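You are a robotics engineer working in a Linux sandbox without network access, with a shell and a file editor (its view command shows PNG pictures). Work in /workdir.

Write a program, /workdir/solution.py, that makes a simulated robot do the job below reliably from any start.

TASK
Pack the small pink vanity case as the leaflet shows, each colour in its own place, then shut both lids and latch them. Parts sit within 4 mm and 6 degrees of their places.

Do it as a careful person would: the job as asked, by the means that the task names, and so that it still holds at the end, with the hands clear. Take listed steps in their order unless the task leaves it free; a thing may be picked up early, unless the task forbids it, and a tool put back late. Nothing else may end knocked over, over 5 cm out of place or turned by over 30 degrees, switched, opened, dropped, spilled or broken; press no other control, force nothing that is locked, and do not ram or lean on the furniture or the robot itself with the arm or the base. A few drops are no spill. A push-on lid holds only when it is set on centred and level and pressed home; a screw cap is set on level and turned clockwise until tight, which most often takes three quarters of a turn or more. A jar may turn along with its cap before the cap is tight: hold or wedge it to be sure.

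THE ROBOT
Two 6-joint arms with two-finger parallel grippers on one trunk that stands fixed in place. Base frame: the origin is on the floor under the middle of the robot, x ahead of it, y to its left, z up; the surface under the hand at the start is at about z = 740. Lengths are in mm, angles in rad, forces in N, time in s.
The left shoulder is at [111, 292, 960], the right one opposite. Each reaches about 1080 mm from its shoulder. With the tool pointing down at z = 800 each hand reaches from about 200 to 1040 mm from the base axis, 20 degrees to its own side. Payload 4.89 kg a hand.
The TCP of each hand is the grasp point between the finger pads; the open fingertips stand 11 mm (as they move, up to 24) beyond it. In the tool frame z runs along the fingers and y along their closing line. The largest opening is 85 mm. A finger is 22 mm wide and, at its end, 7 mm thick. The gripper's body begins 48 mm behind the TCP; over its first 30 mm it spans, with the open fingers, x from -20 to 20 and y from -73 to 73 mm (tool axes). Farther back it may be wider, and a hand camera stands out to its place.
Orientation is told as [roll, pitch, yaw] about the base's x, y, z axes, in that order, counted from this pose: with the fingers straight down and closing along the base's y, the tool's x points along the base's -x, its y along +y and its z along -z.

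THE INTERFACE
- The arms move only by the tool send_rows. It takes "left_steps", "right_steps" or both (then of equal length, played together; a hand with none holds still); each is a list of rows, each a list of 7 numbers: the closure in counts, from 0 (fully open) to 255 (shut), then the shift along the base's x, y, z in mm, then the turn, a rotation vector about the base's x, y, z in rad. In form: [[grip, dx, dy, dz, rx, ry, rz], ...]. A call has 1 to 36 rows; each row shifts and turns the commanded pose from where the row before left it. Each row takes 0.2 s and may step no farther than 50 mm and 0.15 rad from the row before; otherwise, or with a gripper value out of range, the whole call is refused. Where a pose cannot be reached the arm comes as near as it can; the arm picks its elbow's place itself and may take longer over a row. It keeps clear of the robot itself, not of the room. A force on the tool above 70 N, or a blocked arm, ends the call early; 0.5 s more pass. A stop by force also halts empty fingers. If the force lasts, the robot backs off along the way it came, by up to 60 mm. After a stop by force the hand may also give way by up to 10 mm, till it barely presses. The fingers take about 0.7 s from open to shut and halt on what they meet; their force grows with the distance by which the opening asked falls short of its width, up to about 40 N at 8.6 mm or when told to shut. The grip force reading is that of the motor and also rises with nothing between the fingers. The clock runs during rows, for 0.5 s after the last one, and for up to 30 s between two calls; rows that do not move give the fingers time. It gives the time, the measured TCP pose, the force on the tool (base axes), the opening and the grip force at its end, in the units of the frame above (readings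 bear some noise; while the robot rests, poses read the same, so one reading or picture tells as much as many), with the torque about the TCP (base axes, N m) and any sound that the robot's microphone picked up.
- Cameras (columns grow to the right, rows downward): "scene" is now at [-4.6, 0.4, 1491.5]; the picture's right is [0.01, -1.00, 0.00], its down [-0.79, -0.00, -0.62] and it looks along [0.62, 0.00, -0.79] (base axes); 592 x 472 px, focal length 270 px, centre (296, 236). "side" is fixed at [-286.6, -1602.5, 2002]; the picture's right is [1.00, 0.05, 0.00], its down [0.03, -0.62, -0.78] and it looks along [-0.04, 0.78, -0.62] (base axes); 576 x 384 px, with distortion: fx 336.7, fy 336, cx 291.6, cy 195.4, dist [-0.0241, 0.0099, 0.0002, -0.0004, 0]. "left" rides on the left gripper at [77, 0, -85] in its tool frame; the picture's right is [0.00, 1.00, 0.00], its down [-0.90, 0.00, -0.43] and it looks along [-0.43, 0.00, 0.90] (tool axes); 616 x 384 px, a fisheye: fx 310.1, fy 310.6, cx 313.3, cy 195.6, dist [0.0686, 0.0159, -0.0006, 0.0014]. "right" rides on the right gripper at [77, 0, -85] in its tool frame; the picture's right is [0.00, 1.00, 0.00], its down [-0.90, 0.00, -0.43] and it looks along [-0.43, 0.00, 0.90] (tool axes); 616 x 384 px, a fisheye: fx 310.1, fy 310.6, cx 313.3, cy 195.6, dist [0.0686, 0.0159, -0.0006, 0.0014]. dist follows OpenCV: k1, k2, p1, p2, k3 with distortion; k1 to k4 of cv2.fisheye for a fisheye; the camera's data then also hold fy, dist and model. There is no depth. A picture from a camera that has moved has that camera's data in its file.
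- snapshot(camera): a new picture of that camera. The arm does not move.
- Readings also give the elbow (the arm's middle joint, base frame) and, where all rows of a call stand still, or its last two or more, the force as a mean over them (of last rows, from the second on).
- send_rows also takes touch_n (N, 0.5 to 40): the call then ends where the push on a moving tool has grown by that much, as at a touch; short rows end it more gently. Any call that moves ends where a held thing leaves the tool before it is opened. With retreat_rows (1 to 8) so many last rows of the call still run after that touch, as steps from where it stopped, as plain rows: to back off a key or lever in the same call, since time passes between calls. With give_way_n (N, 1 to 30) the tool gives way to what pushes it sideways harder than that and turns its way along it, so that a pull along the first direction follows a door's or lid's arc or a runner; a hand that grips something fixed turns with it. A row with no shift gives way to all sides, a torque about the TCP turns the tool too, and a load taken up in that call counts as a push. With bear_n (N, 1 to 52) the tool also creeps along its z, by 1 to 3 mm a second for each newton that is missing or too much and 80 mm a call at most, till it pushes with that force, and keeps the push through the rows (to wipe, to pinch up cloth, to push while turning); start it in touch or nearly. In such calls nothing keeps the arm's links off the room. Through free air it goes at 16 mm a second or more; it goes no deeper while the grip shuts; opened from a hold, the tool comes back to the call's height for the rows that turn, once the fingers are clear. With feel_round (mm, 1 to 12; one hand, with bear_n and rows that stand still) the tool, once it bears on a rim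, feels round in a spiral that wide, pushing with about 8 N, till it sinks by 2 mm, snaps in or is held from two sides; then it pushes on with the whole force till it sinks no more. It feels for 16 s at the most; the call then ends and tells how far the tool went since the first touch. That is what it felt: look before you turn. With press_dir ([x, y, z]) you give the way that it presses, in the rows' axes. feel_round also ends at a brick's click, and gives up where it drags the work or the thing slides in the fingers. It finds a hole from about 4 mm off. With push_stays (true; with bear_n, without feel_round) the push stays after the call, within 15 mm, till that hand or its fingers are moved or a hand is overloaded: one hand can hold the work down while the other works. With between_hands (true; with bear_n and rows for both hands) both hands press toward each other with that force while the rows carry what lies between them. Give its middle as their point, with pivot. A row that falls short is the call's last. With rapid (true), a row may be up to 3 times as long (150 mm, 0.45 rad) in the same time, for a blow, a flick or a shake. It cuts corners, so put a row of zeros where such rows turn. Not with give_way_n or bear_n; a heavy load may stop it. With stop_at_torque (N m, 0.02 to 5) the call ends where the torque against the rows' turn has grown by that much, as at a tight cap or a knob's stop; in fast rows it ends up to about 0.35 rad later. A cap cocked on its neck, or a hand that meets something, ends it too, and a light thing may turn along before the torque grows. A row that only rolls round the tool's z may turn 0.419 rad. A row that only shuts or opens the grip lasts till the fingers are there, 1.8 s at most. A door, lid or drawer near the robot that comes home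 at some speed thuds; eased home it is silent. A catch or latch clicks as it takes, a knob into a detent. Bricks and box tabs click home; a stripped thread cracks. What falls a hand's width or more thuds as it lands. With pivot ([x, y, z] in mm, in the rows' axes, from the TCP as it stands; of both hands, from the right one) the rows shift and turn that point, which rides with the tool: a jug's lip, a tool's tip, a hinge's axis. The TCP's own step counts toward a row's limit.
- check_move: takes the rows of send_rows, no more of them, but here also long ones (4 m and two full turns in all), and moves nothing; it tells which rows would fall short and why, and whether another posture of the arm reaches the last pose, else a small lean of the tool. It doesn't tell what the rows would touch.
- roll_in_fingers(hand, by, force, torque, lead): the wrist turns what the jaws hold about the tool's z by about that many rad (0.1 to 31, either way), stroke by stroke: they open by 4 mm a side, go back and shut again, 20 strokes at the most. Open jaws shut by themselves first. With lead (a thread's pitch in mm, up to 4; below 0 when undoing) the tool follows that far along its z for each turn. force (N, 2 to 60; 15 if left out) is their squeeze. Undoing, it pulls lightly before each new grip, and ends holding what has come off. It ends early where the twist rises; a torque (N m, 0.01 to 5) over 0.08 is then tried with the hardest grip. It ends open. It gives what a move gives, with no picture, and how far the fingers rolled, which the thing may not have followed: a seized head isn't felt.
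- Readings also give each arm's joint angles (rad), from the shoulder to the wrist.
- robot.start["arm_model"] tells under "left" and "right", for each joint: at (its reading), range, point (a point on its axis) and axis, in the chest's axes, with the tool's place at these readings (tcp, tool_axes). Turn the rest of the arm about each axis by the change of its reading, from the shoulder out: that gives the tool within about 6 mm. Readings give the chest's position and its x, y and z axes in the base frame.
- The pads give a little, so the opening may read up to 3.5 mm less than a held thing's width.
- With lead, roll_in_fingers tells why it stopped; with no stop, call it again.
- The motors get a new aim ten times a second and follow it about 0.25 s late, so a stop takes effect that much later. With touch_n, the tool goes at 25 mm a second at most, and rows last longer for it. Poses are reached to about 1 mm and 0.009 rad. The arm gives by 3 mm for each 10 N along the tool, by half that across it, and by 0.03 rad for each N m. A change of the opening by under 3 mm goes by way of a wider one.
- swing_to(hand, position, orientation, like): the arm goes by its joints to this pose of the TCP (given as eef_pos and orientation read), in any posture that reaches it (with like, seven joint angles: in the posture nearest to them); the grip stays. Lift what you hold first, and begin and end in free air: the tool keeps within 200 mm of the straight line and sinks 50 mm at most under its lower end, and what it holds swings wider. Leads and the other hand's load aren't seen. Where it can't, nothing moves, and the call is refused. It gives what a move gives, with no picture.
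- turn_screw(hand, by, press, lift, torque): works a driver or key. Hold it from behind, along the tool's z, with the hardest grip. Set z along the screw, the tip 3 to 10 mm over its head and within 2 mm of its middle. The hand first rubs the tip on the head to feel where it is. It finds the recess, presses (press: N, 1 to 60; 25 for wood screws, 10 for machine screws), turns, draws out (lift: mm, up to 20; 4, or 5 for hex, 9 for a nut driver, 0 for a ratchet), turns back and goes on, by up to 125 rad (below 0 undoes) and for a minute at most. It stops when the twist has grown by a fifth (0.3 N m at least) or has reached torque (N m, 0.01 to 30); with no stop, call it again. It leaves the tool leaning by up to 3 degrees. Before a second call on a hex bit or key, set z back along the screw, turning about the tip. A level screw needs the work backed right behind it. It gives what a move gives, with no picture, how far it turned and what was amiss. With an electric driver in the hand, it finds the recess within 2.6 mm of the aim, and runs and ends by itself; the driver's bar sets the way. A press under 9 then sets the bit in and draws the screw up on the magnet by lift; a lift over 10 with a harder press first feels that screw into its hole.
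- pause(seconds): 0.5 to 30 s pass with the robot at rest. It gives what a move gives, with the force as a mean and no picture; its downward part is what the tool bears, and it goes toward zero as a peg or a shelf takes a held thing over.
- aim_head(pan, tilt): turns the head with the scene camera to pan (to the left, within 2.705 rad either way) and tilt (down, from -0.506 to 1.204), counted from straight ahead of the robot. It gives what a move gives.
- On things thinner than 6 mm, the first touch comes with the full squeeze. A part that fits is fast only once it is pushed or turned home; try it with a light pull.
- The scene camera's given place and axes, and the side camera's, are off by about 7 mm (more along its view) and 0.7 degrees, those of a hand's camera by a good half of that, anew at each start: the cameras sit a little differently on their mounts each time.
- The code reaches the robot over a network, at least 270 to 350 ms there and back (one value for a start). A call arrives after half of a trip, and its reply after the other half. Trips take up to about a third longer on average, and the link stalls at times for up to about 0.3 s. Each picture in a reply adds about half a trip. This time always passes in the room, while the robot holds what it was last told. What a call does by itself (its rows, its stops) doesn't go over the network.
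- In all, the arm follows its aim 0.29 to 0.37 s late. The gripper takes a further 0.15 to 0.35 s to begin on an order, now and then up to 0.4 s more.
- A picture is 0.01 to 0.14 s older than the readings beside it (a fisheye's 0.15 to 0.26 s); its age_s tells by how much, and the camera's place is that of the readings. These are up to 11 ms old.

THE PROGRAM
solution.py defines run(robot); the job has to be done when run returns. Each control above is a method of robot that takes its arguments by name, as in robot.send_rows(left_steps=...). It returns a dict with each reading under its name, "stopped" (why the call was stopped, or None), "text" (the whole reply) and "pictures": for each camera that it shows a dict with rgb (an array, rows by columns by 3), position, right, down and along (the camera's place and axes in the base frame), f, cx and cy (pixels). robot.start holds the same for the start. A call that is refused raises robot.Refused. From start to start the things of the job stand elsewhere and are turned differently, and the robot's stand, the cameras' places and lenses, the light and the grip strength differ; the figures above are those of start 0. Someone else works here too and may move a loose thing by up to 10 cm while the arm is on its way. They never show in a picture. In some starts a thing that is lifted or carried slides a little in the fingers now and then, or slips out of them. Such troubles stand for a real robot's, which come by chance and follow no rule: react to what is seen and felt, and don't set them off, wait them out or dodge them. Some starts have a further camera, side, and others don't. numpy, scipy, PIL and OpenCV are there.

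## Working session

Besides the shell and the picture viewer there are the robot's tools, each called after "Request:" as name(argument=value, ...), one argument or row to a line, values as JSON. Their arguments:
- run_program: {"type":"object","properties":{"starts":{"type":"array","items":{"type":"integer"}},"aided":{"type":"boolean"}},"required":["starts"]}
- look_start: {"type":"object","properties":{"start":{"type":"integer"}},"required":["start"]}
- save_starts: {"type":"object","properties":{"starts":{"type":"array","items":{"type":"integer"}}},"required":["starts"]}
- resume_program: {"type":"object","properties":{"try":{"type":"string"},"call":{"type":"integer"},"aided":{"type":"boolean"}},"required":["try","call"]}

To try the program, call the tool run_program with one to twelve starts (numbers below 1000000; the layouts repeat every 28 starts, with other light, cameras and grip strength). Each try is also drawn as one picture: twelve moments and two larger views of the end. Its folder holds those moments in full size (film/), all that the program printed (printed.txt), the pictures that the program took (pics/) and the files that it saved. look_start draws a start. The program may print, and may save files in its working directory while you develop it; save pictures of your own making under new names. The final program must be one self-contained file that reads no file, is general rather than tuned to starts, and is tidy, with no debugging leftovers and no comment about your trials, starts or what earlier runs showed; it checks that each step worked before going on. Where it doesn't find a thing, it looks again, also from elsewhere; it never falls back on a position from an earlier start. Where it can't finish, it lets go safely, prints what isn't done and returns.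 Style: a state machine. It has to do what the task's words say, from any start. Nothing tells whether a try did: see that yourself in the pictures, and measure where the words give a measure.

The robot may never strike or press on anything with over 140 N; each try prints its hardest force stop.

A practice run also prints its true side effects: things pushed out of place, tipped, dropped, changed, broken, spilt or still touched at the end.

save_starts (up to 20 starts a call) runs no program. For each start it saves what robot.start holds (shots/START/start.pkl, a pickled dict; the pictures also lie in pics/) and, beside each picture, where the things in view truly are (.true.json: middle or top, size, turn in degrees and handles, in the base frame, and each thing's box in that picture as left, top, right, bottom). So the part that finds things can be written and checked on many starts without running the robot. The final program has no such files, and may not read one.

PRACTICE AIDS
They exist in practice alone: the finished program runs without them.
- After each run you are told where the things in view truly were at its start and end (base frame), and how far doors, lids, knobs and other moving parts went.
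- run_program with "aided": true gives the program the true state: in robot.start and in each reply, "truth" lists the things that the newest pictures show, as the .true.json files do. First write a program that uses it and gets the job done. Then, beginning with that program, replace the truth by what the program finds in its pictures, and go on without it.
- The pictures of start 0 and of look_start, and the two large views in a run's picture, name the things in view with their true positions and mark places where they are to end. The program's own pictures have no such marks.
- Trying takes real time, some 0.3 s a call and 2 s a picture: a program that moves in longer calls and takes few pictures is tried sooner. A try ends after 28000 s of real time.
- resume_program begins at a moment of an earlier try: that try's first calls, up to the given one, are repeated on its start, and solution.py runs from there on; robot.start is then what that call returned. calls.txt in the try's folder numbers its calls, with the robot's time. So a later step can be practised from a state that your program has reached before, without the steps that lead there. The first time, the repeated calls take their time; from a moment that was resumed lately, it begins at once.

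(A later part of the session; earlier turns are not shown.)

```bash
cd /workdir && ls && wc -l src/*.py && cat src/a_base.py src/b_calib.py
```

```text
__pycache__
cal.pkl
cal0.pkl
cam.py
fit1.py
ld.py
lg.py
lib1.py
m006.pkl
mk.sh
mont.py
o1.txt
o2.txt
old
pics
runs
shots
solution.py
src
start0
summ.py
t1.py
t2.py
t2b.py
t3.py
t4.py
t5.py
t6.py
t7.py
t8.py
tc.py
tc2.py
tl.py
v
  136 src/a_base.py
  118 src/b_calib.py
  352 src/c_things.py
  162 src/d_plan.py
  132 src/e_hand.py
  301 src/f_job.py
   62 src/survey_head.py
   50 src/tap.py
 1313 total
import collections
import functools
import math

import cv2
import numpy as np
from scipy.spatial.transform import Rotation

X, Y, Z = np.eye(3)
QUARTER = math.pi / 2

TABLE, MAT, FLOOR, FOAM, LEDGE, RIM = 740.0, 746.0, 751.0, 764.5, 830.0, 843.0
LEAFLET_LEAN = math.radians(28)
SLOTS = (40.0, -40.0)
HOLES = ([(81.0, y, 12.0) for y in (63, 21, -21, -63)] + [(0.0, y, 15.5) for y in (56, 0, -56)]
         + [(-81.0, y, 19.0) for y in (40, -40)])


def turn(vector):
    return Rotation.from_rotvec(vector).as_matrix()


def unit(v):
    return v / (np.linalg.norm(v, axis=-1, keepdims=True) + 1e-12)


def wrap(angle, period=2 * math.pi):
    return (angle + period / 2) % period - period / 2


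def grid(*ranges):
    return np.stack(np.meshgrid(*ranges, indexing="ij"), -1).reshape(-1, len(ranges)).astype(float)


def span(low, high, step):
    return np.linspace(low, high, max(1, round(abs(high - low) / step)) + 1)


def circle(count):
    angles = np.arange(count) * 2 * math.pi / count
    return np.c_[np.cos(angles), np.sin(angles), np.zeros(count)]


def spread(points, spots):
    """The points, turned and shifted to each row (x, y, yaw) of spots."""
    c, s = np.cos(spots[:, 2:]), np.sin(spots[:, 2:])
    x, y, z = np.asarray(points, float).T
    return np.stack([spots[:, :1] + c * x - s * y, spots[:, 1:2] + s * x + c * y, z + 0 * c], -1)


def solve(misses, x, expected, doubt, noise, rounds=4):
    """Robust least squares: small misses(x), with x near what is expected. Also gives x's uncertainty."""
    x = np.array(x, float)
    for _ in range(rounds):
        r = misses(x)
        slope = np.stack([(misses(x + step) - r) / 1e-4 for step in 1e-4 * np.eye(len(x))], 1)
        change = np.zeros(len(x))
        for _ in range(6):
            weighted = slope.T / (noise ** 2 + (r + slope @ change) ** 2 / 4)
            normal = weighted @ slope + np.diag(1 / doubt ** 2)
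            change = -np.linalg.solve(normal, weighted @ r + (x - expected) / doubt ** 2)
        x += change
    return x, np.sqrt(np.diag(np.linalg.inv(normal)))


class Frame:
    """A place and a turn."""

    def __init__(self, origin=(0, 0, 0), axes=np.eye(3)):
        self.origin, self.axes = np.array(origin, float), np.array(axes, float)

    @staticmethod
    def level(x, y, z=0.0, yaw=0.0):
        return Frame((x, y, z), turn(yaw * Z))

    @property
    def yaw(self):
        return math.atan2(self.axes[1, 0], self.axes[0, 0])

    def out(self, points):
        return np.asarray(points, float) @ self.axes.T + self.origin

    def into(self, points):
        return (np.asarray(points, float) - self.origin) @ self.axes

    def inverse(self):
        return Frame(-self.origin @ self.axes, self.axes.T)

    def shifted(self, shift):
        return Frame(self.origin + shift, self.axes)

    def nudged(self, change):
        return Frame(self.origin + change[:3], turn(change[3:]) @ self.axes)

    def __matmul__(self, other):
        return Frame(self.out(other.origin), self.axes @ other.axes)


def pixels(image, uv):
    """The image's values at uv, NaN outside it."""
    count = uv.size // 2
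    padded = np.zeros((count // 64 + 1, 64, 2), np.float32)
    padded.reshape(-1, 2)[:count] = uv.reshape(-1, 2)
    values = cv2.remap(image, padded, None, cv2.INTER_LINEAR, borderValue=(math.nan,) * 4)
    return values.reshape(-1, *image.shape[2:])[:count].reshape(uv.shape[:-1] + image.shape[2:])


class View:
    """A picture with its camera."""

    def __init__(self, picture):
        u, _, vt = np.linalg.svd(np.array([picture["right"], picture["down"], picture["along"]], float).T)
        self.given = self.camera = Frame(picture["position"], u @ vt)
        self.focal = np.array([picture["f"], picture.get("fy", picture["f"])])
        self.centre = np.array([picture["cx"], picture["cy"]])
        self.fisheye = picture["dist"] if picture.get("model") == "fisheye" else None
        self.rgb = np.asarray(picture["rgb"], np.float32)
        self.grey = self.rgb.mean(2)

    def correct(self, mount, world=Frame()):
        self.camera = world.inverse() @ self.given @ Frame().nudged(mount)
        return self

    def project(self, points):
        q = self.camera.into(points)
        if self.fisheye is None:
            return q[..., :2] / q[..., 2:] * self.focal + self.centre
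        r = np.hypot(q[..., 0], q[..., 1]) + 1e-9
        t = np.arctan2(r, q[..., 2])
        t2, k = t * t, self.fisheye
        bent = t * (1 + t2 * (k[0] + t2 * (k[1] + t2 * (k[2] + t2 * k[3]))))
        return q[..., :2] * (bent / r)[..., None] * self.focal + self.centre

    def sample(self, image, points):
        return pixels(image, self.project(points))


def find_case(view):
    """The case's rough frame from the head camera: a bright rim round a dark inside, between dark lids."""
    xs, ys = span(-100, 100, 20), span(-70, 70, 20)
    dark = np.r_[grid(xs[3:], ys, [RIM]), grid(xs, (-130, 130), [RIM + 33])]
    bright = np.r_[grid((-122, 122), ys, [RIM]), grid(xs, (-95, 95), [RIM])]
    front = grid([-125], ys[1:-1], (785, 800, 815))
    shade = np.clip(cv2.GaussianBlur(view.grey, (0, 0), 0.7) / np.percentile(view.grey, 85), 0, 0.8)
    pink = np.clip((view.rgb[..., 0] - view.rgb[..., 1]) / (view.grey + 20), 0, 0.25)

    def score(spots):
        lit, unlit, face = (view.sample(image, spread(points, spots)).mean(1)
                            for image, points in ((shade, bright), (shade, dark), (pink, front)))
        return np.nan_to_num(lit - 1.5 * unlit + 2 * face, nan=-9)

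    spots = grid(span(300, 800, 8), span(-350, 300, 8), [0])
    spots = spots[score(spots).argmax()] + grid(span(-15, 15, 3), span(-15, 15, 3), span(-0.3, 0.3, 0.03))
    scores = score(spots)
    x, y, yaw = spots[scores.argmax()]
    dev("case", x, y, yaw, scores.max())
    return Frame.level(x, y, 0, yaw) if scores.max() > 0.3 else None


def find_leaflet(view, case):
    """The middle of the foot of the leaflet behind the case, from its heading and its rows of drawings."""
    def face(across, up):
        return grid([0], across, up) @ turn(LEAFLET_LEAN * Y).T + TABLE * Z

    columns = np.add.outer((-150, -50, 50, 150), (-12, 0, 12)).ravel()
    ink = np.r_[face(columns, (125, 145, 210, 230)), face(span(-150, 180, 15), [286])]
    paper = np.r_[face((-200, -100, 0, 100, 200), (115, 135, 155, 205, 225, 245)), face(columns, [100])]
    shade = np.clip(view.grey / (cv2.dilate(view.grey, np.ones((15, 15))) + 1), 0.6, 1)

    def score(spots):
        light, dark = (view.sample(shade, case.out(spread(points, spots))).mean(1) for points in (paper, ink))
        return np.nan_to_num(light - dark)

    spots = grid(span(130, 400, 12), span(-250, 250, 12), span(-0.3, 0.3, 0.1))
    spots = spots[score(spots).argmax()] + grid(span(-15, 15, 3), span(-12, 12, 3), span(-0.1, 0.1, 0.02))
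    scores = score(spots)
    x, y, yaw = spots[scores.argmax()]
    dev("leaflet", x, y, yaw, scores.max())
    return Frame.level(x, y, TABLE, yaw) if scores.max() > 0.12 else None


def foam_marks():
    """Points on the rims of the foam's holes and along its slots, their normals, and which are slots."""
    ring = circle(24)
    slots = grid(SLOTS, span(-70, 70, 5), [FOAM])
    points = np.concatenate([(x, y, FOAM) + r * ring for x, y, r in HOLES] + [slots])
    normals = np.concatenate([ring] * len(HOLES) + [np.tile(X, (len(slots), 1))])
    return points, normals, np.arange(len(points)) >= len(points) - len(slots)


def peaks(response, offsets):
    """For each row, the offset of its highest inner value, and that value (0 at the row's ends)."""
    response = np.nan_to_num(response, nan=-1e3)
    rows, best = np.arange(len(response)), response.argmax(1)
    inner = np.clip(best, 1, len(offsets) - 2)
    a, b, c = (response[rows, inner + k] for k in (-1, 0, 1))
    part = np.clip(0.5 * (a - c) / (a - 2 * b + c - 1e-9), -1, 1)
    return offsets[inner] + part * (offsets[1] - offsets[0]), np.where((best == inner) & (a + c > -500), b, 0)


def foam_offset(view, case):
    """The shift and turn that lay the foam's marks onto this one picture."""
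    points, normals, slot = foam_marks()
    grey = cv2.GaussianBlur(np.log(view.grey + 8), (0, 0), 0.8)

    def best(spots):
        outer, inner = (view.sample(grey, case.out(spread(points + normals * d, spots)))
                        for d in (2.2, -1.5 * ~slot[:, None]))
        return spots[np.nan_to_num(np.clip(outer - inner, -0.15, 0.2)).sum(1).argmax()]

    spot = best(grid(span(-45, 45, 2.5), span(-45, 45, 2.5), [0]))
    for reach in (0.1, 0.025):
        spot = best(spot + grid(span(-3, 3, 1), span(-3, 3, 1), np.linspace(-reach, reach, 9)))
    return case @ Frame.level(spot[0], spot[1], 0, spot[2])


def foam_edges(view, case, reach):
    """Where the picture shows the foam's marks: their numbers, pixels and normals in the picture."""
    points, normals, slot = foam_marks()
    offsets = span(-reach, reach, 0.25)
    grey = cv2.GaussianBlur(np.log(view.grey + 8), (0, 0), 0.6)

    def profile(shift):
        return view.sample(grey, case.out(points[:, None] + normals[:, None] * (offsets + shift)[:, None]))

    step, groove = profile(0.7) - profile(-0.7), (profile(2.4) + profile(-2.4)) / 2 - profile(0)
    found, strength = peaks(np.where(slot[:, None], groove, step), offsets)
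    points = points + normals * found[:, None]
    uv = view.project(case.out(points))
    along = unit(view.project(case.out(points + np.cross(normals, Z))) - uv)
    seen = np.flatnonzero(strength > 0.04)
    return seen, uv[seen], along[seen, ::-1] * (1, -1)


def calibrate(views, case):
    """Fits the case's frame and the camera's mount to one hand's pictures of the foam."""
    points = foam_marks()[0]
    x = expected = np.r_[case.origin, case.yaw, np.zeros(6)]
    doubt = np.array([50, 50, 0.05, 1, 1.5, 1.5, 1.5, 2e-3, 2e-3, 7e-4])

    def misses(x):
        marks = Frame.level(*x[:4]).out(points)
        return [((view.correct(x[4:]).project(marks[seen]) - uv) * normal).sum(1)
                for view, (seen, uv, normal) in zip(views, edges)]

    for reach in (3.5, 2.5, 1.75):
        case = Frame.level(*x[:4])
        edges = [foam_edges(view.correct(x[4:]), case if reach < 3 else foam_offset(view, case), reach)
                 for view in views]
        x, sd = solve(lambda x: np.concatenate(misses(x)), x, expected, doubt, 0.3, 2)
    agreeing = [int((abs(miss) < 0.8).sum()) for miss in misses(x)]
    dev("calib", x[:3], x[3] * 1000, x[4:] * [1, 1, 1, 1e3, 1e3, 1e3], agreeing, sd[3] * 1e3)
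    return (Frame.level(x[0], x[1], 0, x[3]), x[4:]) if min(agreeing) > 120 else None
```

```bash
cd /workdir && cat src/c_things.py
```

```text
# hue and its half width in degrees, then the ranges of saturation and of brightness (the table's is 1)
COLOURS = {
    "red": (-2, 9, 0.48, 1.0, 0.35, 2.0), "pink": (-17, 13, 0.22, 0.52, 0.5, 2.0),
    "purple": (-76, 24, 0.2, 1.0, 0.2, 2.0), "orange": (22, 8, 0.52, 1.0, 0.58, 2.0),
    "teal": (170, 17, 0.2, 1.0, 0.28, 2.0), "yellow": (47, 9, 0.38, 1.0, 0.45, 2.0),
    "blue": (227, 16, 0.18, 1.0, 0.28, 2.0), "cream": (35, 12, 0.13, 0.43, 0.58, 2.0),
    "brown": (21, 13, 0.3, 1.0, 0.22, 0.75), "gold": (39, 6, 0.52, 1.0, 0.35, 2.0),
    "lemon": (49, 12, 0.33, 1.0, 0.42, 2.0), "green": (143, 12, 0.24, 1.0, 0.22, 2.0),
    "lilac": (-84, 16, 0.14, 0.58, 0.38, 2.0), "rose": (-16, 20, 0.08, 0.5, 0.42, 2.0),
    "white": (0, 360, -1.0, 0.2, 0.7, 3.0), "grey": (0, 360, -1.0, 0.23, 0.42, 3.0),
    "dark": (0, 360, -1.0, 0.3, -1.0, 0.66),
}


def ramp(value, middle, width):
    return np.clip(0.5 + (value - middle) / width, 0, 1)


def largest(v):
    return np.maximum(np.maximum(v[..., 0], v[..., 1]), v[..., 2])


def foam_gain(views, case):
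    """The gain for each colour that makes the foam grey and the table about 1."""
    spots = case.out(grid((-55, -25, 25, 55), span(-50, 50, 5), [FOAM]))
    foam = np.nanmedian(np.concatenate([view.sample(view.rgb, spots) for view in views]), 0)
    return np.array([0.415, 0.402, 0.42]) / foam


class ColourView(View):
    """A hand camera's picture in the case's frame, with the colours evened out."""

    def __init__(self, picture, mount, case, gain, fingers):
        super().__init__(picture)
        self.correct(mount, case)
        self.even = cv2.GaussianBlur((self.rgb * gain).astype(np.float32), (0, 0), 0.6)
        self.hsv = cv2.cvtColor(np.minimum(self.even, float(252 * gain.min())), cv2.COLOR_RGB2HSV)
        self.open = np.ones_like(self.grey)
        for solid in fingers:
            cv2.fillConvexPoly(self.open, cv2.convexHull(self.project(solid.surface(12)).round().astype(np.int32)), 0)
        self.open = cv2.erode(self.open, np.ones((5, 5)))
        self.glare = ramp(np.sort(self.rgb, 2), 243, 20) @ np.float32([0, 2, 1])
        self.maps = {}

    def like(self, colour):
        """How much each pixel looks like that colour."""
        if colour not in self.maps:
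            hue, width, s0, s1, v0, v1 = COLOURS[colour]
            h, s, v = cv2.split(self.hsv)
            self.maps[colour] = (ramp(-abs(wrap(h - hue, 360)), -width - 6 * self.glare, 8)
                                 * ramp(s, s0 * 0.64 ** self.glare, 0.1) * ramp(-s, -s1, 0.1)
                                 * ramp(v, v0, 0.14) * ramp(-v, -v1, 0.14))
        return self.maps[colour]

    def standing_out(self, colour):
        """Where that colour shows. White, like the table's own, shows only as the bright side of an edge."""
        if colour != "white":
            return self.like(colour)
        grey = self.even.mean(2)
        return ramp(grey / (cv2.GaussianBlur(grey, (0, 0), 4) + 0.01), 1, 0.04) * self.like("grey")

    def sees(self, points, blockers):
        """Which points are in the picture, and hidden neither by the fingers nor by these solids."""
        seen = self.sample(self.open, points) > 0.5
        for solid in blockers:
            seen &= ~solid.hides(points, self.camera.origin)
        return seen


class Block:
    """A box-shaped solid."""

    def __init__(self, xs, ys, zs, frame=Frame()):
        self.low, self.high = np.sort([xs, ys, zs], axis=1).T.astype(float)
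        self.frame = frame

    def moved(self, frame):
        return Block(*zip(self.low, self.high), frame @ self.frame)

    def corners(self):
        return self.frame.out(grid(*zip(self.low, self.high)))

    def surface(self, step):
        points = grid(*(span(low, high, step) for low, high in zip(self.low, self.high)))
        return self.frame.out(points[((points == self.low) | (points == self.high)).any(1)])

    def distance(self, points):
        q = self.frame.into(points)
        gap = np.maximum(self.low - q, q - self.high)
        return np.sqrt(np.maximum(gap, 0) ** 2 @ np.ones(3)) + np.minimum(largest(gap), 0)

    def hides(self, points, eye):
        q = self.frame.into(points)
        way = self.frame.into(eye) - q + 1e-9
        a, b = (self.low - q) / way, (self.high - q) / way
        return np.maximum(largest(np.minimum(a, b)), 0.01) < np.minimum(-largest(-np.maximum(a, b)), 1)


class Rod:
    """A round solid along its frame's z."""

    def __init__(self, zs, radii, frame=Frame()):
        self.zs, self.radii, self.frame = zs, radii, frame

    def moved(self, frame):
        return Rod(self.zs, self.radii, frame @ self.frame)

    def corners(self):
        return self.frame.out(np.concatenate([circle(24) * r + z * Z for z, r in zip(self.zs, self.radii)]))

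    def surface(self, step):
        ring = circle(round(2 * math.pi * max(self.radii) / step)) * max(self.radii)
        return self.frame.out(np.concatenate([ring + z * Z for z in span(self.zs[0], self.zs[-1], step)]))

    def distance(self, points):
        q = self.frame.into(points)
        side = np.hypot(q[..., 0], q[..., 1]) - max(self.radii)
        end = np.maximum(self.zs[0] - q[..., 2], q[..., 2] - self.zs[-1])
        return np.hypot(np.maximum(side, 0), np.maximum(end, 0)) + np.minimum(np.maximum(side, end), 0)


class Thing:
    """A part to pack. pieces: what pictures show of it, with the colours. The fingers close along its y."""

    def __init__(self, name, kind, width, place, pieces, telling=0, body=None):
        self.name, self.kind, self.width, self.place, self.pieces = name, kind, width, place, pieces
        self.body = body or [piece for piece, _ in pieces]
        self.hulls = [piece.corners() for piece, _ in pieces]
        self.half = np.concatenate([solid.corners() for solid in self.body]).max(0)
        self.telling, self.slack = pieces[telling], 5 if kind == "box" else 8
        self.frame, self.score, self.packed = None, 0.0, False

    def surface(self):
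        return np.concatenate([solid.surface(max(self.half) / 6) for solid in self.body])

    def solids(self, frame=None):
        return [solid.moved(frame or self.frame) for solid in self.body]

    def outline(self, view, frame, spacing=3.0):
        """The pieces' visible outlines: points in the thing's frame, outward normals in the picture, pieces."""
        eye = frame.into(view.camera.origin)[2]
        found, nearer = [], []
        for i in sorted(range(len(self.hulls)), key=lambda i: abs(self.hulls[i][:, 2].mean() - eye)):
            uv = view.project(frame.out(self.hulls[i]))
            order = cv2.convexHull(uv.astype(np.float32), returnPoints=False)[:, 0]
            order = np.r_[order, order[0]]
            sides = np.diff(uv[order], axis=0)
            lengths = np.r_[0, np.cumsum(np.linalg.norm(sides, axis=1))]
            count = int(np.clip(lengths[-1] / spacing, 4, 270 / spacing))
            along = (np.arange(count) + 0.5) * lengths[-1] / count
            points = np.stack([np.interp(along, lengths, c) for c in self.hulls[i][order].T], 1)
            normals = unit(sides[:, ::-1] * (1, -1))
            at, keep = view.project(frame.out(points)), np.ones(count, bool)
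            for corners, outward in nearer:
                keep &= ((at[:, None] - corners) * outward).sum(-1).max(1) > 1
            nearer.append((uv[order[:-1]], normals))
            found.append((points[keep], normals[np.searchsorted(lengths, along) - 1][keep], np.full(keep.sum(), i)))
        return [np.concatenate(column) for column in zip(*found)]

    def evidence(self, view, uv, normals, pieces, gap):
        """How much the picture shows an edge at uv, with the piece's colour inside it."""
        normals = normals.reshape(len(uv), *[1] * (uv.ndim - 2), 2)
        inside, outside = (pixels(view.even, uv + side * gap * normals) for side in (-1, 1))
        contrast = np.sqrt((inside - outside) ** 2 @ np.ones(3)) / ((inside + outside) @ np.ones(3) / 3 + 0.4)
        likeness = np.zeros(contrast.shape)
        for i in set(pieces):
            likeness[pieces == i] = pixels(view.like(self.pieces[i][1]), (uv - max(gap, 2) * normals)[pieces == i])
        return np.nan_to_num(contrast), np.nan_to_num(likeness)

    def match(self, views, frame, blockers, shifts=np.zeros((1, 3)), gap=1.5):
        """How well the pictures show the thing at each shift from frame, and how many pictures' worth they show."""
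        total, worth = np.zeros(len(shifts)), 0.0
        for view in views:
            if not np.isfinite(view.sample(view.grey, frame.origin)):
                continue
            points, normals, pieces = self.outline(view, frame, 2 * gap)
            points = frame.out(points)
            seen = view.sees(points, blockers)
            if seen.mean() > 0.3:
                uv = view.project(points[seen, None] + shifts)
                contrast, likeness = self.evidence(view, uv, normals[seen], pieces[seen], gap)
                total += (np.clip(contrast / 0.1 - 0.15, 0, 1) * likeness).sum(0) / len(seen)
                worth += seen.mean()
        return total / (worth + 0.25), worth

    def refine(self, views, frame, blockers, doubt, basis=np.eye(3), reaches=(5, 3, 2)):
        """Lays the outline onto the pictures' edges. doubt: how far frame may shift and turn, in basis's axes."""
        def placed(x):
            return frame.nudged(np.r_[basis @ x[:3], basis @ x[3:]])

        def misses(x):
            now = placed(x)
            return np.concatenate([((view.project(now.out(points)) - uv) * normals).sum(1)
                                   for view, points, uv, normals in edges])

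        x = np.zeros(6)
        for reach in reaches:
            edges, now, offsets = [], placed(x), span(-reach, reach, 0.5)
            for view in views:
                points, normals, pieces = self.outline(view, now)
                uv = view.project(now.out(points))
                contrast, likeness = self.evidence(view, uv[:, None] + normals[:, None] * offsets[:, None],
                                                   normals, pieces, 0.8)
                rough, strength = peaks(contrast * (0.1 + likeness) * (1 - 0.4 * (offsets / reach) ** 2), offsets)
                found = peaks(np.where(abs(offsets - rough[:, None]) < 1.6, contrast, 0), offsets)[0]
                good = (strength > 0.015) & view.sees(now.out(points), blockers)
                edges.append((view, points[good], (uv + normals * found[:, None])[good], normals[good]))
            x = solve(misses, x, np.zeros(6), np.array(doubt, float) / 3, 0.2 * reach, 1)[0]
        return placed(x)


def divider(name, slot):
    pieces = [(Block((-89, 89), (-1.5, 1.5), (-30, 30)), "rose")]
    return Thing(name + " divider", "divider", 3, Frame.level(slot, 0, FLOOR + 30, QUARTER), pieces)


def lipstick(colour, hole):
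    pieces = [(Rod((-36, -11), (10.6, 10.6)), colour), (Rod((-11, -6), (10.6, 10.6)), "gold"),
              (Rod((-6, 36), (10.6, 10.6)), colour)]
    return Thing(colour + " lip colour", "tube", 21.5, Frame.level(*hole[:2], FLOOR + 36), pieces, 2)


def lacquer(colour, hole):
    pieces = [(Rod((-36, -1, 4), (14, 14, 9)), colour), (Rod((4, 36), (8.5, 7.6)), "grey")]
    return Thing(colour + " nail lacquer", "tube", 16, Frame.level(*hole[:2], FLOOR + 36), pieces)


def tint(colour, hole):
    pieces = [(Rod((-36.5, 10.5, 14.5), (17.6, 17.6, 12.5)), colour), (Rod((14.5, 36.5), (12, 12)), "gold")]
    return Thing(colour + " skin tint", "tube", 24, Frame.level(*hole[:2], FLOOR + 36.5), pieces,
                 int(colour == "cream"))


def tray():
    xs, ys = (-87.5, 87.5), (-117, 117)
    pieces = [(Block((-84, 84), (-113.6, 113.6), (0.9, 1)), "dark"), (Block((-22, 22), (-3, 3), (19.9, 20)), "grey")]
    body = ([Block(xs, ys, (-20, -17)), Block((-22, 22), (-3, 3), (-17, 20)), Block((-1.5, 1.5), ys, (-17, -7))]
            + [Block((84.5 * s, 87.5 * s), ys, (-17, 1)) for s in (1, -1)]
            + [Block(xs, (114 * s, 117 * s), (-17, 1)) for s in (1, -1)])
    return Thing("tray", "tray", 6, Frame.level(0, 0, LEDGE + 20, QUARTER), pieces, 0, body)


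def box(colour, length, back, left):
    xs = (-length / 2, length / 2)
    pieces = [(Block(xs, (-26, 26), (-10, 9.9)), "grey" if colour == "white" else colour),
              (Block(xs, (-26, 26), (9.9, 10)), colour)]
    return Thing(colour + " box", "box", 52, Frame.level(57.7 * back, 42.3 * left, LEDGE + 13), pieces, 1)


def packing_list():
    """The parts in the leaflet's order, each with the place that the leaflet shows for its colour."""
    return [divider("back", SLOTS[0]), divider("front", SLOTS[1]),
            *map(lipstick, ("red", "pink", "purple", "orange"), HOLES[:4]),
            *map(lacquer, ("teal", "yellow", "blue"), HOLES[4:7]), *map(tint, ("cream", "brown"), HOLES[7:]), tray(),
            box("green", 90, 1, 1), box("lemon", 70, 1, -1), box("lilac", 90, -1, 1), box("white", 90, -1, -1)]


def lid_frame(side, angle):
    """The hinge of the left (1) or right (-1) lid."""
    return Frame((0, 97 * side, RIM), turn(-side * angle * X))


CELL = 4.0
OPEN = math.radians(135)
BODY = Block((-125, 125), (-95, 95), (MAT, RIM))
SHELL = ([Block((119.5 * s, 125 * s), (-95, 95), (MAT, RIM)) for s in (1, -1)]
         + [Block((-125, 125), (89.5 * s, 95 * s), (MAT, RIM)) for s in (1, -1)]
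         + [Block((111 * s, 120 * s), (-90, 90), (LEDGE - 5, LEDGE)) for s in (1, -1)])
PADDING = Block((-120, 120), (-90, 90), (MAT, FOAM))
OPEN_LIDS = ([Block((-125, 125), (0, -97 * s), (0, 35), lid_frame(s, OPEN)) for s in (1, -1)]
             + [Block((x - 22, x + 22), (-228, -168), (812, 872)) for x in (75, -75)])


def leaflet_solids(foot):
    sheet = Block((0, 6), (-215, 215), (0, 300), foot @ Frame(axes=turn(LEAFLET_LEAN * Y)))
    return [sheet, Block((60, 200), (-215, 215), (0, 110), foot), Block((120, 200), (-215, 215), (0, 220), foot)]


def footprint(half, yaw):
    """A filter, in cells of the map, that answers to a patch with this rectangular outline."""
    cells = CELL * np.arange(-(max(half) // CELL) - 6, max(half) // CELL + 7)
    gap = Block((-half[0], half[0]), (-half[1], half[1]), (-99, 99), Frame.level(0, 0, 0, yaw)).distance(
        grid(cells, cells, [0])).reshape(len(cells), -1)
    return -gap * np.exp(-(gap / 6) ** 2)


def likely_spots(thing, views, area, blockers, floor):
    """Where the pictures agree on a patch of the thing's colour and size: x, y and yaw, the likeliest first."""
    piece, colour = thing.telling
    middle = piece.corners()[:, 2].mean() + thing.half[2]
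    heights = {"tube": (thing.half[0], middle), "divider": (45,)}.get(thing.kind, (middle,))
    xs, ys = (np.arange(*limits, CELL) for limits in area)
    points = grid(xs, ys, floor + np.array(heights))
    total, count = np.zeros(len(points)), np.zeros(len(points))
    for view in views:
        seen = view.sees(points, blockers)
        total += seen * np.nan_to_num(view.sample(view.standing_out(colour), points))
        count += seen
    agreed = ((total / (count + 0.5)) ** 2).reshape(len(xs), len(ys), -1).max(2)
    yaws = np.arange(45) * math.pi / 45
    if thing.kind == "tube":
        answers = np.array([cv2.GaussianBlur(agreed, (0, 0), 7 / CELL)])
    else:
        answers = np.array([cv2.filter2D(agreed, -1, footprint(np.maximum(thing.half[:2], 7), yaw)) for yaw in yaws])
    best = answers.max(0)
    tops = np.argwhere((best == cv2.dilate(best, np.ones((7, 7)))) & (best > 0.02))
    return [(xs[i], ys[j], yaws[answers[:, i, j].argmax()]) for i, j in sorted(tops, key=lambda top: -best[tuple(top)])]


def settle(thing, views, frames, blockers, reach):
    """The best fit of a resting thing that starts near one of these frames, with its score."""
    shifts = grid(span(-reach, reach, 4.5), span(-reach, reach, 4.5), [0])
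    near = sorted((view for view in views if view.sees(frames[0].origin, blockers)),
                  key=lambda view: np.linalg.norm(view.camera.origin - frames[0].origin))[:3]
    starts = []
    for frame in frames:
        scores = thing.match(near, frame, blockers, shifts, 3.0)[0]
        starts.append((scores.max(), Frame(frame.origin + shifts[scores.argmax()], frame.axes)))
    fits = []
    for _, frame in starts[:1] + sorted(starts[1:], key=lambda start: -start[0])[:2]:
        standing = thing.kind == "tube" and frame.axes[2, 2] > 0.9
        doubt = (10, 10, 3) + ((0.005, 0.005, 1e-4) if standing else (0.06, 0.06, 0.3))
        frame = thing.refine(views, frame, blockers, doubt, reaches=(6, 4, 3, 2))
        fits.append((thing.match(views, frame, blockers)[0][0], frame))
    return max(fits, key=lambda fit: fit[0])


def locate(thing, views, area, blockers, taken, floor=(TABLE + MAT) / 2):
    """Searches the area for the thing, away from the solids that are taken. Gives the best score and frame."""
    spots = [spot for spot in likely_spots(thing, views, area, blockers, floor)
             if not any(solid.distance(np.r_[spot[:2], solid.frame.origin[2]]) < 2 for solid in taken)]
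    best = 0.0, None
    for x, y, yaw in spots[:4]:
        frames = [Frame.level(x, y, floor + thing.half[2], yaw)]
        if thing.kind == "tube":
            middle = Frame(-thing.telling[0].corners().mean(0))
            frames += [lying(x, y, floor + thing.half[0], way) @ middle for way in np.arange(20) * math.pi / 10]
        score, frame = settle(thing, views, frames, blockers, 18 if thing.kind == "tube" else 9)
        if score > best[0] and not any(solid.distance(frame.origin) < 5 for solid in taken):
            best = score, frame
        if best[0] > 0.55:
            break
    return best


def lying(x, y, z, yaw):
    """The frame of a tube on its side, with its top toward yaw."""
    return Frame((x, y, z), turn(yaw * Z) @ turn(QUARTER * Y))
```

```bash
cd /workdir && cat src/d_plan.py src/e_hand.py
```

```text
DOWN = np.diag([-1.0, 1.0, -1.0])
ROOMY, TIGHT = 12.0, 1.5
SPARE_SPOTS = np.r_[grid(span(-130, 150, 35), span(270, 410, 35), [MAT]),
                    grid(span(-100, 250, 35), span(490, 560, 35), [TABLE]), grid([250], span(350, 455, 35), [TABLE])]


def fingertip(opening):
    """How far the fingertips stand beyond the TCP."""
    return np.interp(opening, (18, 32, 45, 58.5, 72.6, 85), (24.1, 23.5, 21.8, 19.3, 15.5, 10.9))


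def finger_solids(opening):
    """The two fingers from their tips to their links, in the tool's frame."""
    tip, w = fingertip(opening), opening / 2
    parts = [(11, w, w + 7, tip - 7, tip), (11, w, w + 13, tip - 43, tip - 8), (17, w, w + 30, tip - 58, tip - 43),
             (17, 30, 63 + 0.28 * w, -90, 0.24 * w - 45)]
    return [Block((-x, x), (s * y0, s * y1), (z0, z1)) for x, y0, y1, z0, z1 in parts for s in (1, -1)]


@functools.cache
def gripper(opening):
    """Points on the gripper's surface in the tool's frame."""
    solids = finger_solids(opening) + [Block((-20, 20), (-40, 40), (-80, -48)), Rod((-200, -75), (38, 38)),
                                       Block((-55, -30), (-17, 17), (-120, -83)),
                                       Block((58, 104), (-24, 24), (-120, -78))]
    return np.concatenate([solid.surface(6 if i < 4 else 12) for i, solid in enumerate(solids)])


class Room:
    """The solids that a hand has to keep clear of, above a level floor."""

    def __init__(self, solids, floor):
        self.solids, self.floor = solids, floor
        corners = [solid.corners() for solid in solids]
        self.low, self.high = (np.array([end(c, 0) for c in corners]) for end in (np.min, np.max))

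    def clearance(self, points, enough=ROOMY):
        least = enough
        near = ((points.max(0) > self.low - enough) & (points.min(0) < self.high + enough)).all(1)
        for i in np.flatnonzero(near):
            close = points[largest(np.maximum(self.low[i] - points, points - self.high[i])) < least]
            if len(close):
                least = min(least, self.solids[i].distance(close).min())
        return least if points[:, 2].min() > self.floor + TIGHT else -1.0


def swept(points, shifts):
    return (points + np.array(shifts)[:, None]).reshape(-1, 3)


def holds(thing):
    """The ways to hold the thing, each as its cost and the thing's frame in the tool's."""
    def hold(cost, tilt, point, beyond=0.0):
        axes = turn(tilt * Y) @ DOWN
        return cost, Frame(np.array(point) + axes[:, 2] * (beyond - fingertip(thing.width)), axes).inverse()

    tilts = np.radians([0, 12, -12, 24, -24, 36, -36])
    if thing.kind == "divider":
        return [hold(0, 0, (-14, 0, 8))]
    if thing.kind == "tray":
        return [hold(12 * abs(tilt), tilt, (0, 0, -3 + 11 * abs(math.sin(tilt)))) for tilt in tilts]
    if thing.kind == "box":
        return [hold(14 * abs(tilt) + abs(x) / 6, tilt, (x, 0, -4 + 9 * abs(math.sin(tilt))))
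                for tilt in tilts[:5] for x in (0, 20, -20)]
    found, cap = [], np.ptp(thing.body[-1].zs)
    for tilt in np.r_[tilts, np.radians([-45, -58, 58, 90])]:
        sin, cos = abs(math.sin(tilt)), math.cos(tilt)
        beyond = np.clip((thing.half[0] - 2.5 - 11 * cos) / (sin + 1e-6), 0, 10)
        depth = min(20 + 11 * sin, cap - 1.5) - beyond * cos - 11 * sin
        found.append(hold(10 * abs(tilt), tilt, (0, 0, thing.half[2] - depth), beyond))
    return found


def tool_frames(thing, frame, held):
    """The tool's frames that hold the thing at frame, or at a frame where it looks the same."""
    count = 24 if thing.kind == "tube" else 2
    tools = (frame @ Frame.level(0, 0, 0, 2 * math.pi * i / count) @ held.inverse() for i in range(count))
    return [tool for tool in tools if tool.axes[2, 2] < -0.48 and abs(tool.axes[2, 1]) < 0.2]


def hover(tool):
    """The two frames from which the tool goes down to a grasp: above the things, then back along the fingers."""
    back = tool.shifted(-55 * tool.axes[:, 2])
    return back.shifted(Z * max(0, 850 - back.out(gripper(40))[:, 2].min())), back


def plan_grasp(hand, thing, held, room):
    """The best way to take the thing so: its cost, the tool's frame, the opening, and the first shift away."""
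    options = []
    for tool in tool_frames(thing, thing.frame, held):
        above, back = hover(tool)
        if not (hand.reaches(tool) and hand.reaches(above)):
            continue
        way = [part * (back.origin - tool.origin) for part in (0, 0.3, 0.6, 1)]
        way += [above.origin - tool.origin + height * Z for height in (0, 30, 70)]
        for extra, cost in ((20, 0), (10, 3)):
            clear = min(room.clearance(swept(tool.out(gripper(thing.width + extra)), way)), hand.elbow_room(tool, room))
            if clear > TIGHT:
                options.append((cost + 2 * (ROOMY - clear) + hand.awkwardness(tool), tool, thing.width + extra))
            if clear > ROOMY - 1.5:
                break
    for cost, tool, opening in sorted(options, key=lambda option: option[0])[:6]:
        points = np.r_[tool.out(gripper(thing.width)), thing.frame.out(thing.surface)]
        shifts = [15 * Z, -55 * tool.axes[:, 2]] + [14 * Z + far * way for far in (35, 80) for way in circle(8)]
        clears = [room.clearance(swept(points, [3 * Z + part * shift for part in (0.3, 0.6, 1)]
                                       + [shift + height * Z for height in span(15, 150, 15)])) for shift in shifts]
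        best = np.argmax(np.minimum(clears, 7) - 0.1 * np.arange(len(shifts)))
        if clears[best] > TIGHT:
            return cost + max(0, 7 - clears[best]), tool, opening, shifts[best]
    return None


def plan_release(hand, thing, held, goals, room):
    """The best way to set the thing down at one of these frames: its cost and the tool's frame."""
    options = []
    for tool in (tool for goal in goals for tool in tool_frames(thing, goal, held)):
        if hand.reaches(tool) and hand.reaches(tool.shifted(100 * Z)):
            points = swept(tool.out(gripper(thing.width + thing.slack)), [height * Z for height in (0, 20, 45, 80)])
            clear = min(room.clearance(points), hand.elbow_room(tool, room))
            if clear > 0.3:
                options.append((12 / (1 + clear / 2) + abs(tool.axes[0, 1]) + hand.awkwardness(tool), tool))
    return min(options, key=lambda option: option[0], default=None)


def spare_places(thing, room, upright):
    """Frames on free parts of the table at which the thing may be set down to be taken anew."""
    free = np.array([room.clearance(spot[None] + 12 * Z, 110) for spot in SPARE_SPOTS])
    order = np.argsort(-free + 0.05 * np.linalg.norm(SPARE_SPOTS[:, :2] - (0, 340), axis=1))
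    spots = [SPARE_SPOTS[i] for i in order[:3] if free[i] > max(thing.half[:2]) + 20]
    if not upright:
        frames = [lying(x, y, z + thing.half[0], yaw) for x, y, z in spots for yaw in np.arange(12) * math.pi / 6]
        return [frame for frame in frames if room.clearance(frame.out(grid([0], [0], span(-20, 80, 20))), 45) > 40]
    yaws = [0] if thing.kind == "tube" else np.arange(4) * math.pi / 4
    return [Frame.level(x, y, z + thing.half[2], yaw) for x, y, z in spots for yaw in yaws]


def plan_set_down(hand, thing, held, room, stage):
    """Stage 0 is the thing's place in the case, 1 is upright on the mat, 2 is a tube on its side on the mat."""
    if stage == 0:
        return plan_release(hand, thing, held, [thing.place], room) if held.axes[2, 2] < -0.75 else None
    if thing.kind == "tube" or (thing.kind == "box" and stage == 1):
        return plan_release(hand, thing, held, spare_places(thing, room, stage == 1), room)
    return None


def plan_pick(hand, thing, solids):
    """The best hold for bringing the thing nearer to its place, and the grasp for it."""
    room = Room(solids, thing.frame.out(thing.surface)[:, 2].min() - 0.5)
    best = math.inf, None
    for stage, detour in enumerate((0, 14, 50)):
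        for cost, held in sorted(holds(thing), key=lambda hold: hold[0]):
            if detour + cost + 2 >= best[0]:
                break
            grasp = plan_grasp(hand, thing, held, room)
            release = grasp and plan_set_down(hand, thing, held, Room(solids, MAT), stage)
            if release and detour + cost + grasp[0] + release[0] < best[0]:
                best = detour + cost + grasp[0] + release[0], grasp[1:]
                dev_plan = (stage, cost, grasp[0], release[0], grasp[2], grasp[3])
    dev("plan", thing.name, *(dev_plan if best[1] else ["NONE"]))
    return best[1]


CAMERA_TILT = math.atan2(0.4318, 0.902)
CAMERA = Frame((77, 0, -85), turn(-CAMERA_TILT * Y) @ turn(QUARTER * Z))


def tool_at(position, pitch=0.0, yaw=0.0):
    return Frame(position, turn(yaw * Z) @ turn(pitch * Y) @ DOWN)


def camera_at(x, y, z, slant, yaw):
    """The tool's frame that puts its camera there, looking toward yaw at this slant from straight down."""
    tool = tool_at((x, y, z), CAMERA_TILT - slant, yaw)
    return tool.shifted(-tool.axes @ CAMERA.origin)


class Hand:
    """One arm with its gripper and camera. The frames that it takes and gives are in the case's frame."""

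    def __init__(self, robot, side):
        self.robot, self.side, self.outward = robot, side, 1 if side == "left" else -1
        self.case, self.mount, self.gain = Frame(), np.zeros(6), None
        self.reply, self.closure, self.load = robot.start, 0, np.zeros((0, 3))
        self.aim = self.tool

    @property
    def tool(self):
        angles = Rotation.from_euler("xyz", self.reply[self.side + "_orientation"])
        return self.case.inverse() @ Frame(self.reply[self.side + "_eef_pos"], angles.as_matrix() @ DOWN)

    @property
    def opening(self):
        return self.reply[self.side + "_opening"]

    def set_case(self, case):
        self.aim, self.case = case.inverse() @ self.case @ self.aim, case

    def wrist(self, tool):
        """The arm's heading, and the wrist's three joints from the hand back, in the base frame."""
        tool = self.case @ tool
        middle = tool.out(-242 * Z)
        x, y = middle[:2] - (60, 420 * self.outward)
        heading = math.atan2(y, x) + self.outward * math.asin(134 / max(math.hypot(x, y), 135))
        left = np.array([-math.sin(heading), math.cos(heading), 0])
        behind = middle - 100 * unit(np.cross(tool.axes[:, 2], left))
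        return heading, np.array([middle, behind, behind + 134 * self.outward * left])

    def twist(self, tool):
        """How far the last joint is from the middle of its range."""
        return wrap(Frame(axes=(self.case @ tool).axes @ DOWN).yaw - self.wrist(tool)[0])

    def reaches(self, tool):
        stretch = np.linalg.norm(self.wrist(tool)[1][2] - (60, 420 * self.outward, 960))
        return 200 < stretch < 805 and abs(self.twist(tool)) < 2.85

    def elbow_room(self, tool, room):
        return room.clearance(self.case.into(self.wrist(tool)[1]), 70 + ROOMY) - 70

    def awkwardness(self, tool):
        return 0.5 * abs(self.twist(tool))

    def track(self, path, step, ease=((), ())):
        """Frames in the base frame along the path from the present aim, about a step apart."""
        def pose(tool):
            roll, pitch, _ = Rotation.from_matrix((self.case @ tool).axes @ DOWN).as_euler("xyz")
            return [*self.case.out(tool.origin), roll, pitch, self.wrist(tool)[0] + self.twist(tool)]

        poses = np.array([pose(tool) for tool in (self.aim, *path)])
        legs = np.linalg.norm(np.diff(poses, axis=0).reshape(-1, 2, 3), axis=2) / (step, min(step / 100, 0.125))
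        marks = np.cumsum([0, *legs.max(1) + 1e-6])
        parts = [*ease[0], *[1] * max(0, math.ceil(marks[-1] - sum(ease[0] + ease[1]))), *ease[1]]
        along = np.cumsum([0, *parts]) / sum(parts) * marks[-1]
        return [Frame(p[:3], Rotation.from_euler("xyz", p[3:]).as_matrix() @ DOWN)
                for p in np.stack([np.interp(along, marks, column) for column in poses.T], 1)]

    def send(self, rows, **options):
        """Plays the rows. Gives why they were stopped, or None."""
        for first in range(0, len(rows), 36):
            steps = [[self.closure, *map(float, row)] for row in rows[first:first + 36]]
            self.reply = self.robot.send_rows(**{self.side + "_steps": steps}, **options)
            if self.reply["stopped"]:
                self.aim = self.tool
                break
        return self.reply["stopped"]

    def move(self, *path, step=45.0, touch=None):
        """Goes along the path by so many mm a row, till a touch of so many N. Gives why it was stopped, or None."""
        frames = self.track(path, step, ((0.5,), (0.6, 0.3, 0.1)) if step > 5 else ((), ()))
        rows = [np.r_[b.origin - a.origin, Rotation.from_matrix(b.axes @ a.axes.T).as_rotvec()]
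                for a, b in zip(frames, frames[1:])]
        self.aim = path[-1]
        stopped = self.send(rows, **({"touch_n": touch} if touch else {}))
        miss = np.linalg.norm(self.tool.origin - self.aim.origin)
        if miss > 8:
            dev("MISS", self.tool.origin - self.aim.origin)
        return stopped

    def travel(self, goal, room):
        """Goes to the goal over whatever lies between, as low as is safe."""
        points = np.r_[gripper(85)[::3], self.load]

        def clearance(tool):
            return min(room.clearance(tool.out(points), 25), self.elbow_room(tool, room) + 25 - ROOMY)

        needed = min(clearance(self.aim), clearance(goal), 22) - 3
        for height in (0, 920, 960, 1000, 1040, 1080, 1120):
            path = [tool.shifted(Z * max(0, height - tool.origin[2])) for tool in (self.aim, goal)] + [goal]
            if all(clearance(self.case.inverse() @ tool) >= needed for tool in self.track(path, 20)):
                break
        return self.move(*path)

    def trim(self, goal, point):
        """Corrects the aim till this point of the tool's frame stands where goal has it."""
        for _ in range(3):
            tool = self.tool
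            miss = goal.out(point) - tool.out(point)
            dev("trim", miss, Rotation.from_matrix(goal.axes @ tool.axes.T).as_rotvec() * 1000)
            if np.linalg.norm(miss[:2]) < 0.35 or self.move(self.aim.shifted(0.8 * miss), step=0.6):
                break

    def grip(self, opening=0.0, wait=True):
        self.closure = int(np.clip(round(3 * (85 - opening)), 0, 255))
        return wait and self.send([np.zeros(6)])

    def picture(self):
        return self.robot.snapshot(camera=self.side)["pictures"][self.side]

    def fingers(self):
        return [solid.moved(self.tool) for solid in finger_solids(self.opening)]

    def look(self):
        return ColourView(self.picture(), self.mount, self.case, self.gain, self.fingers())
```

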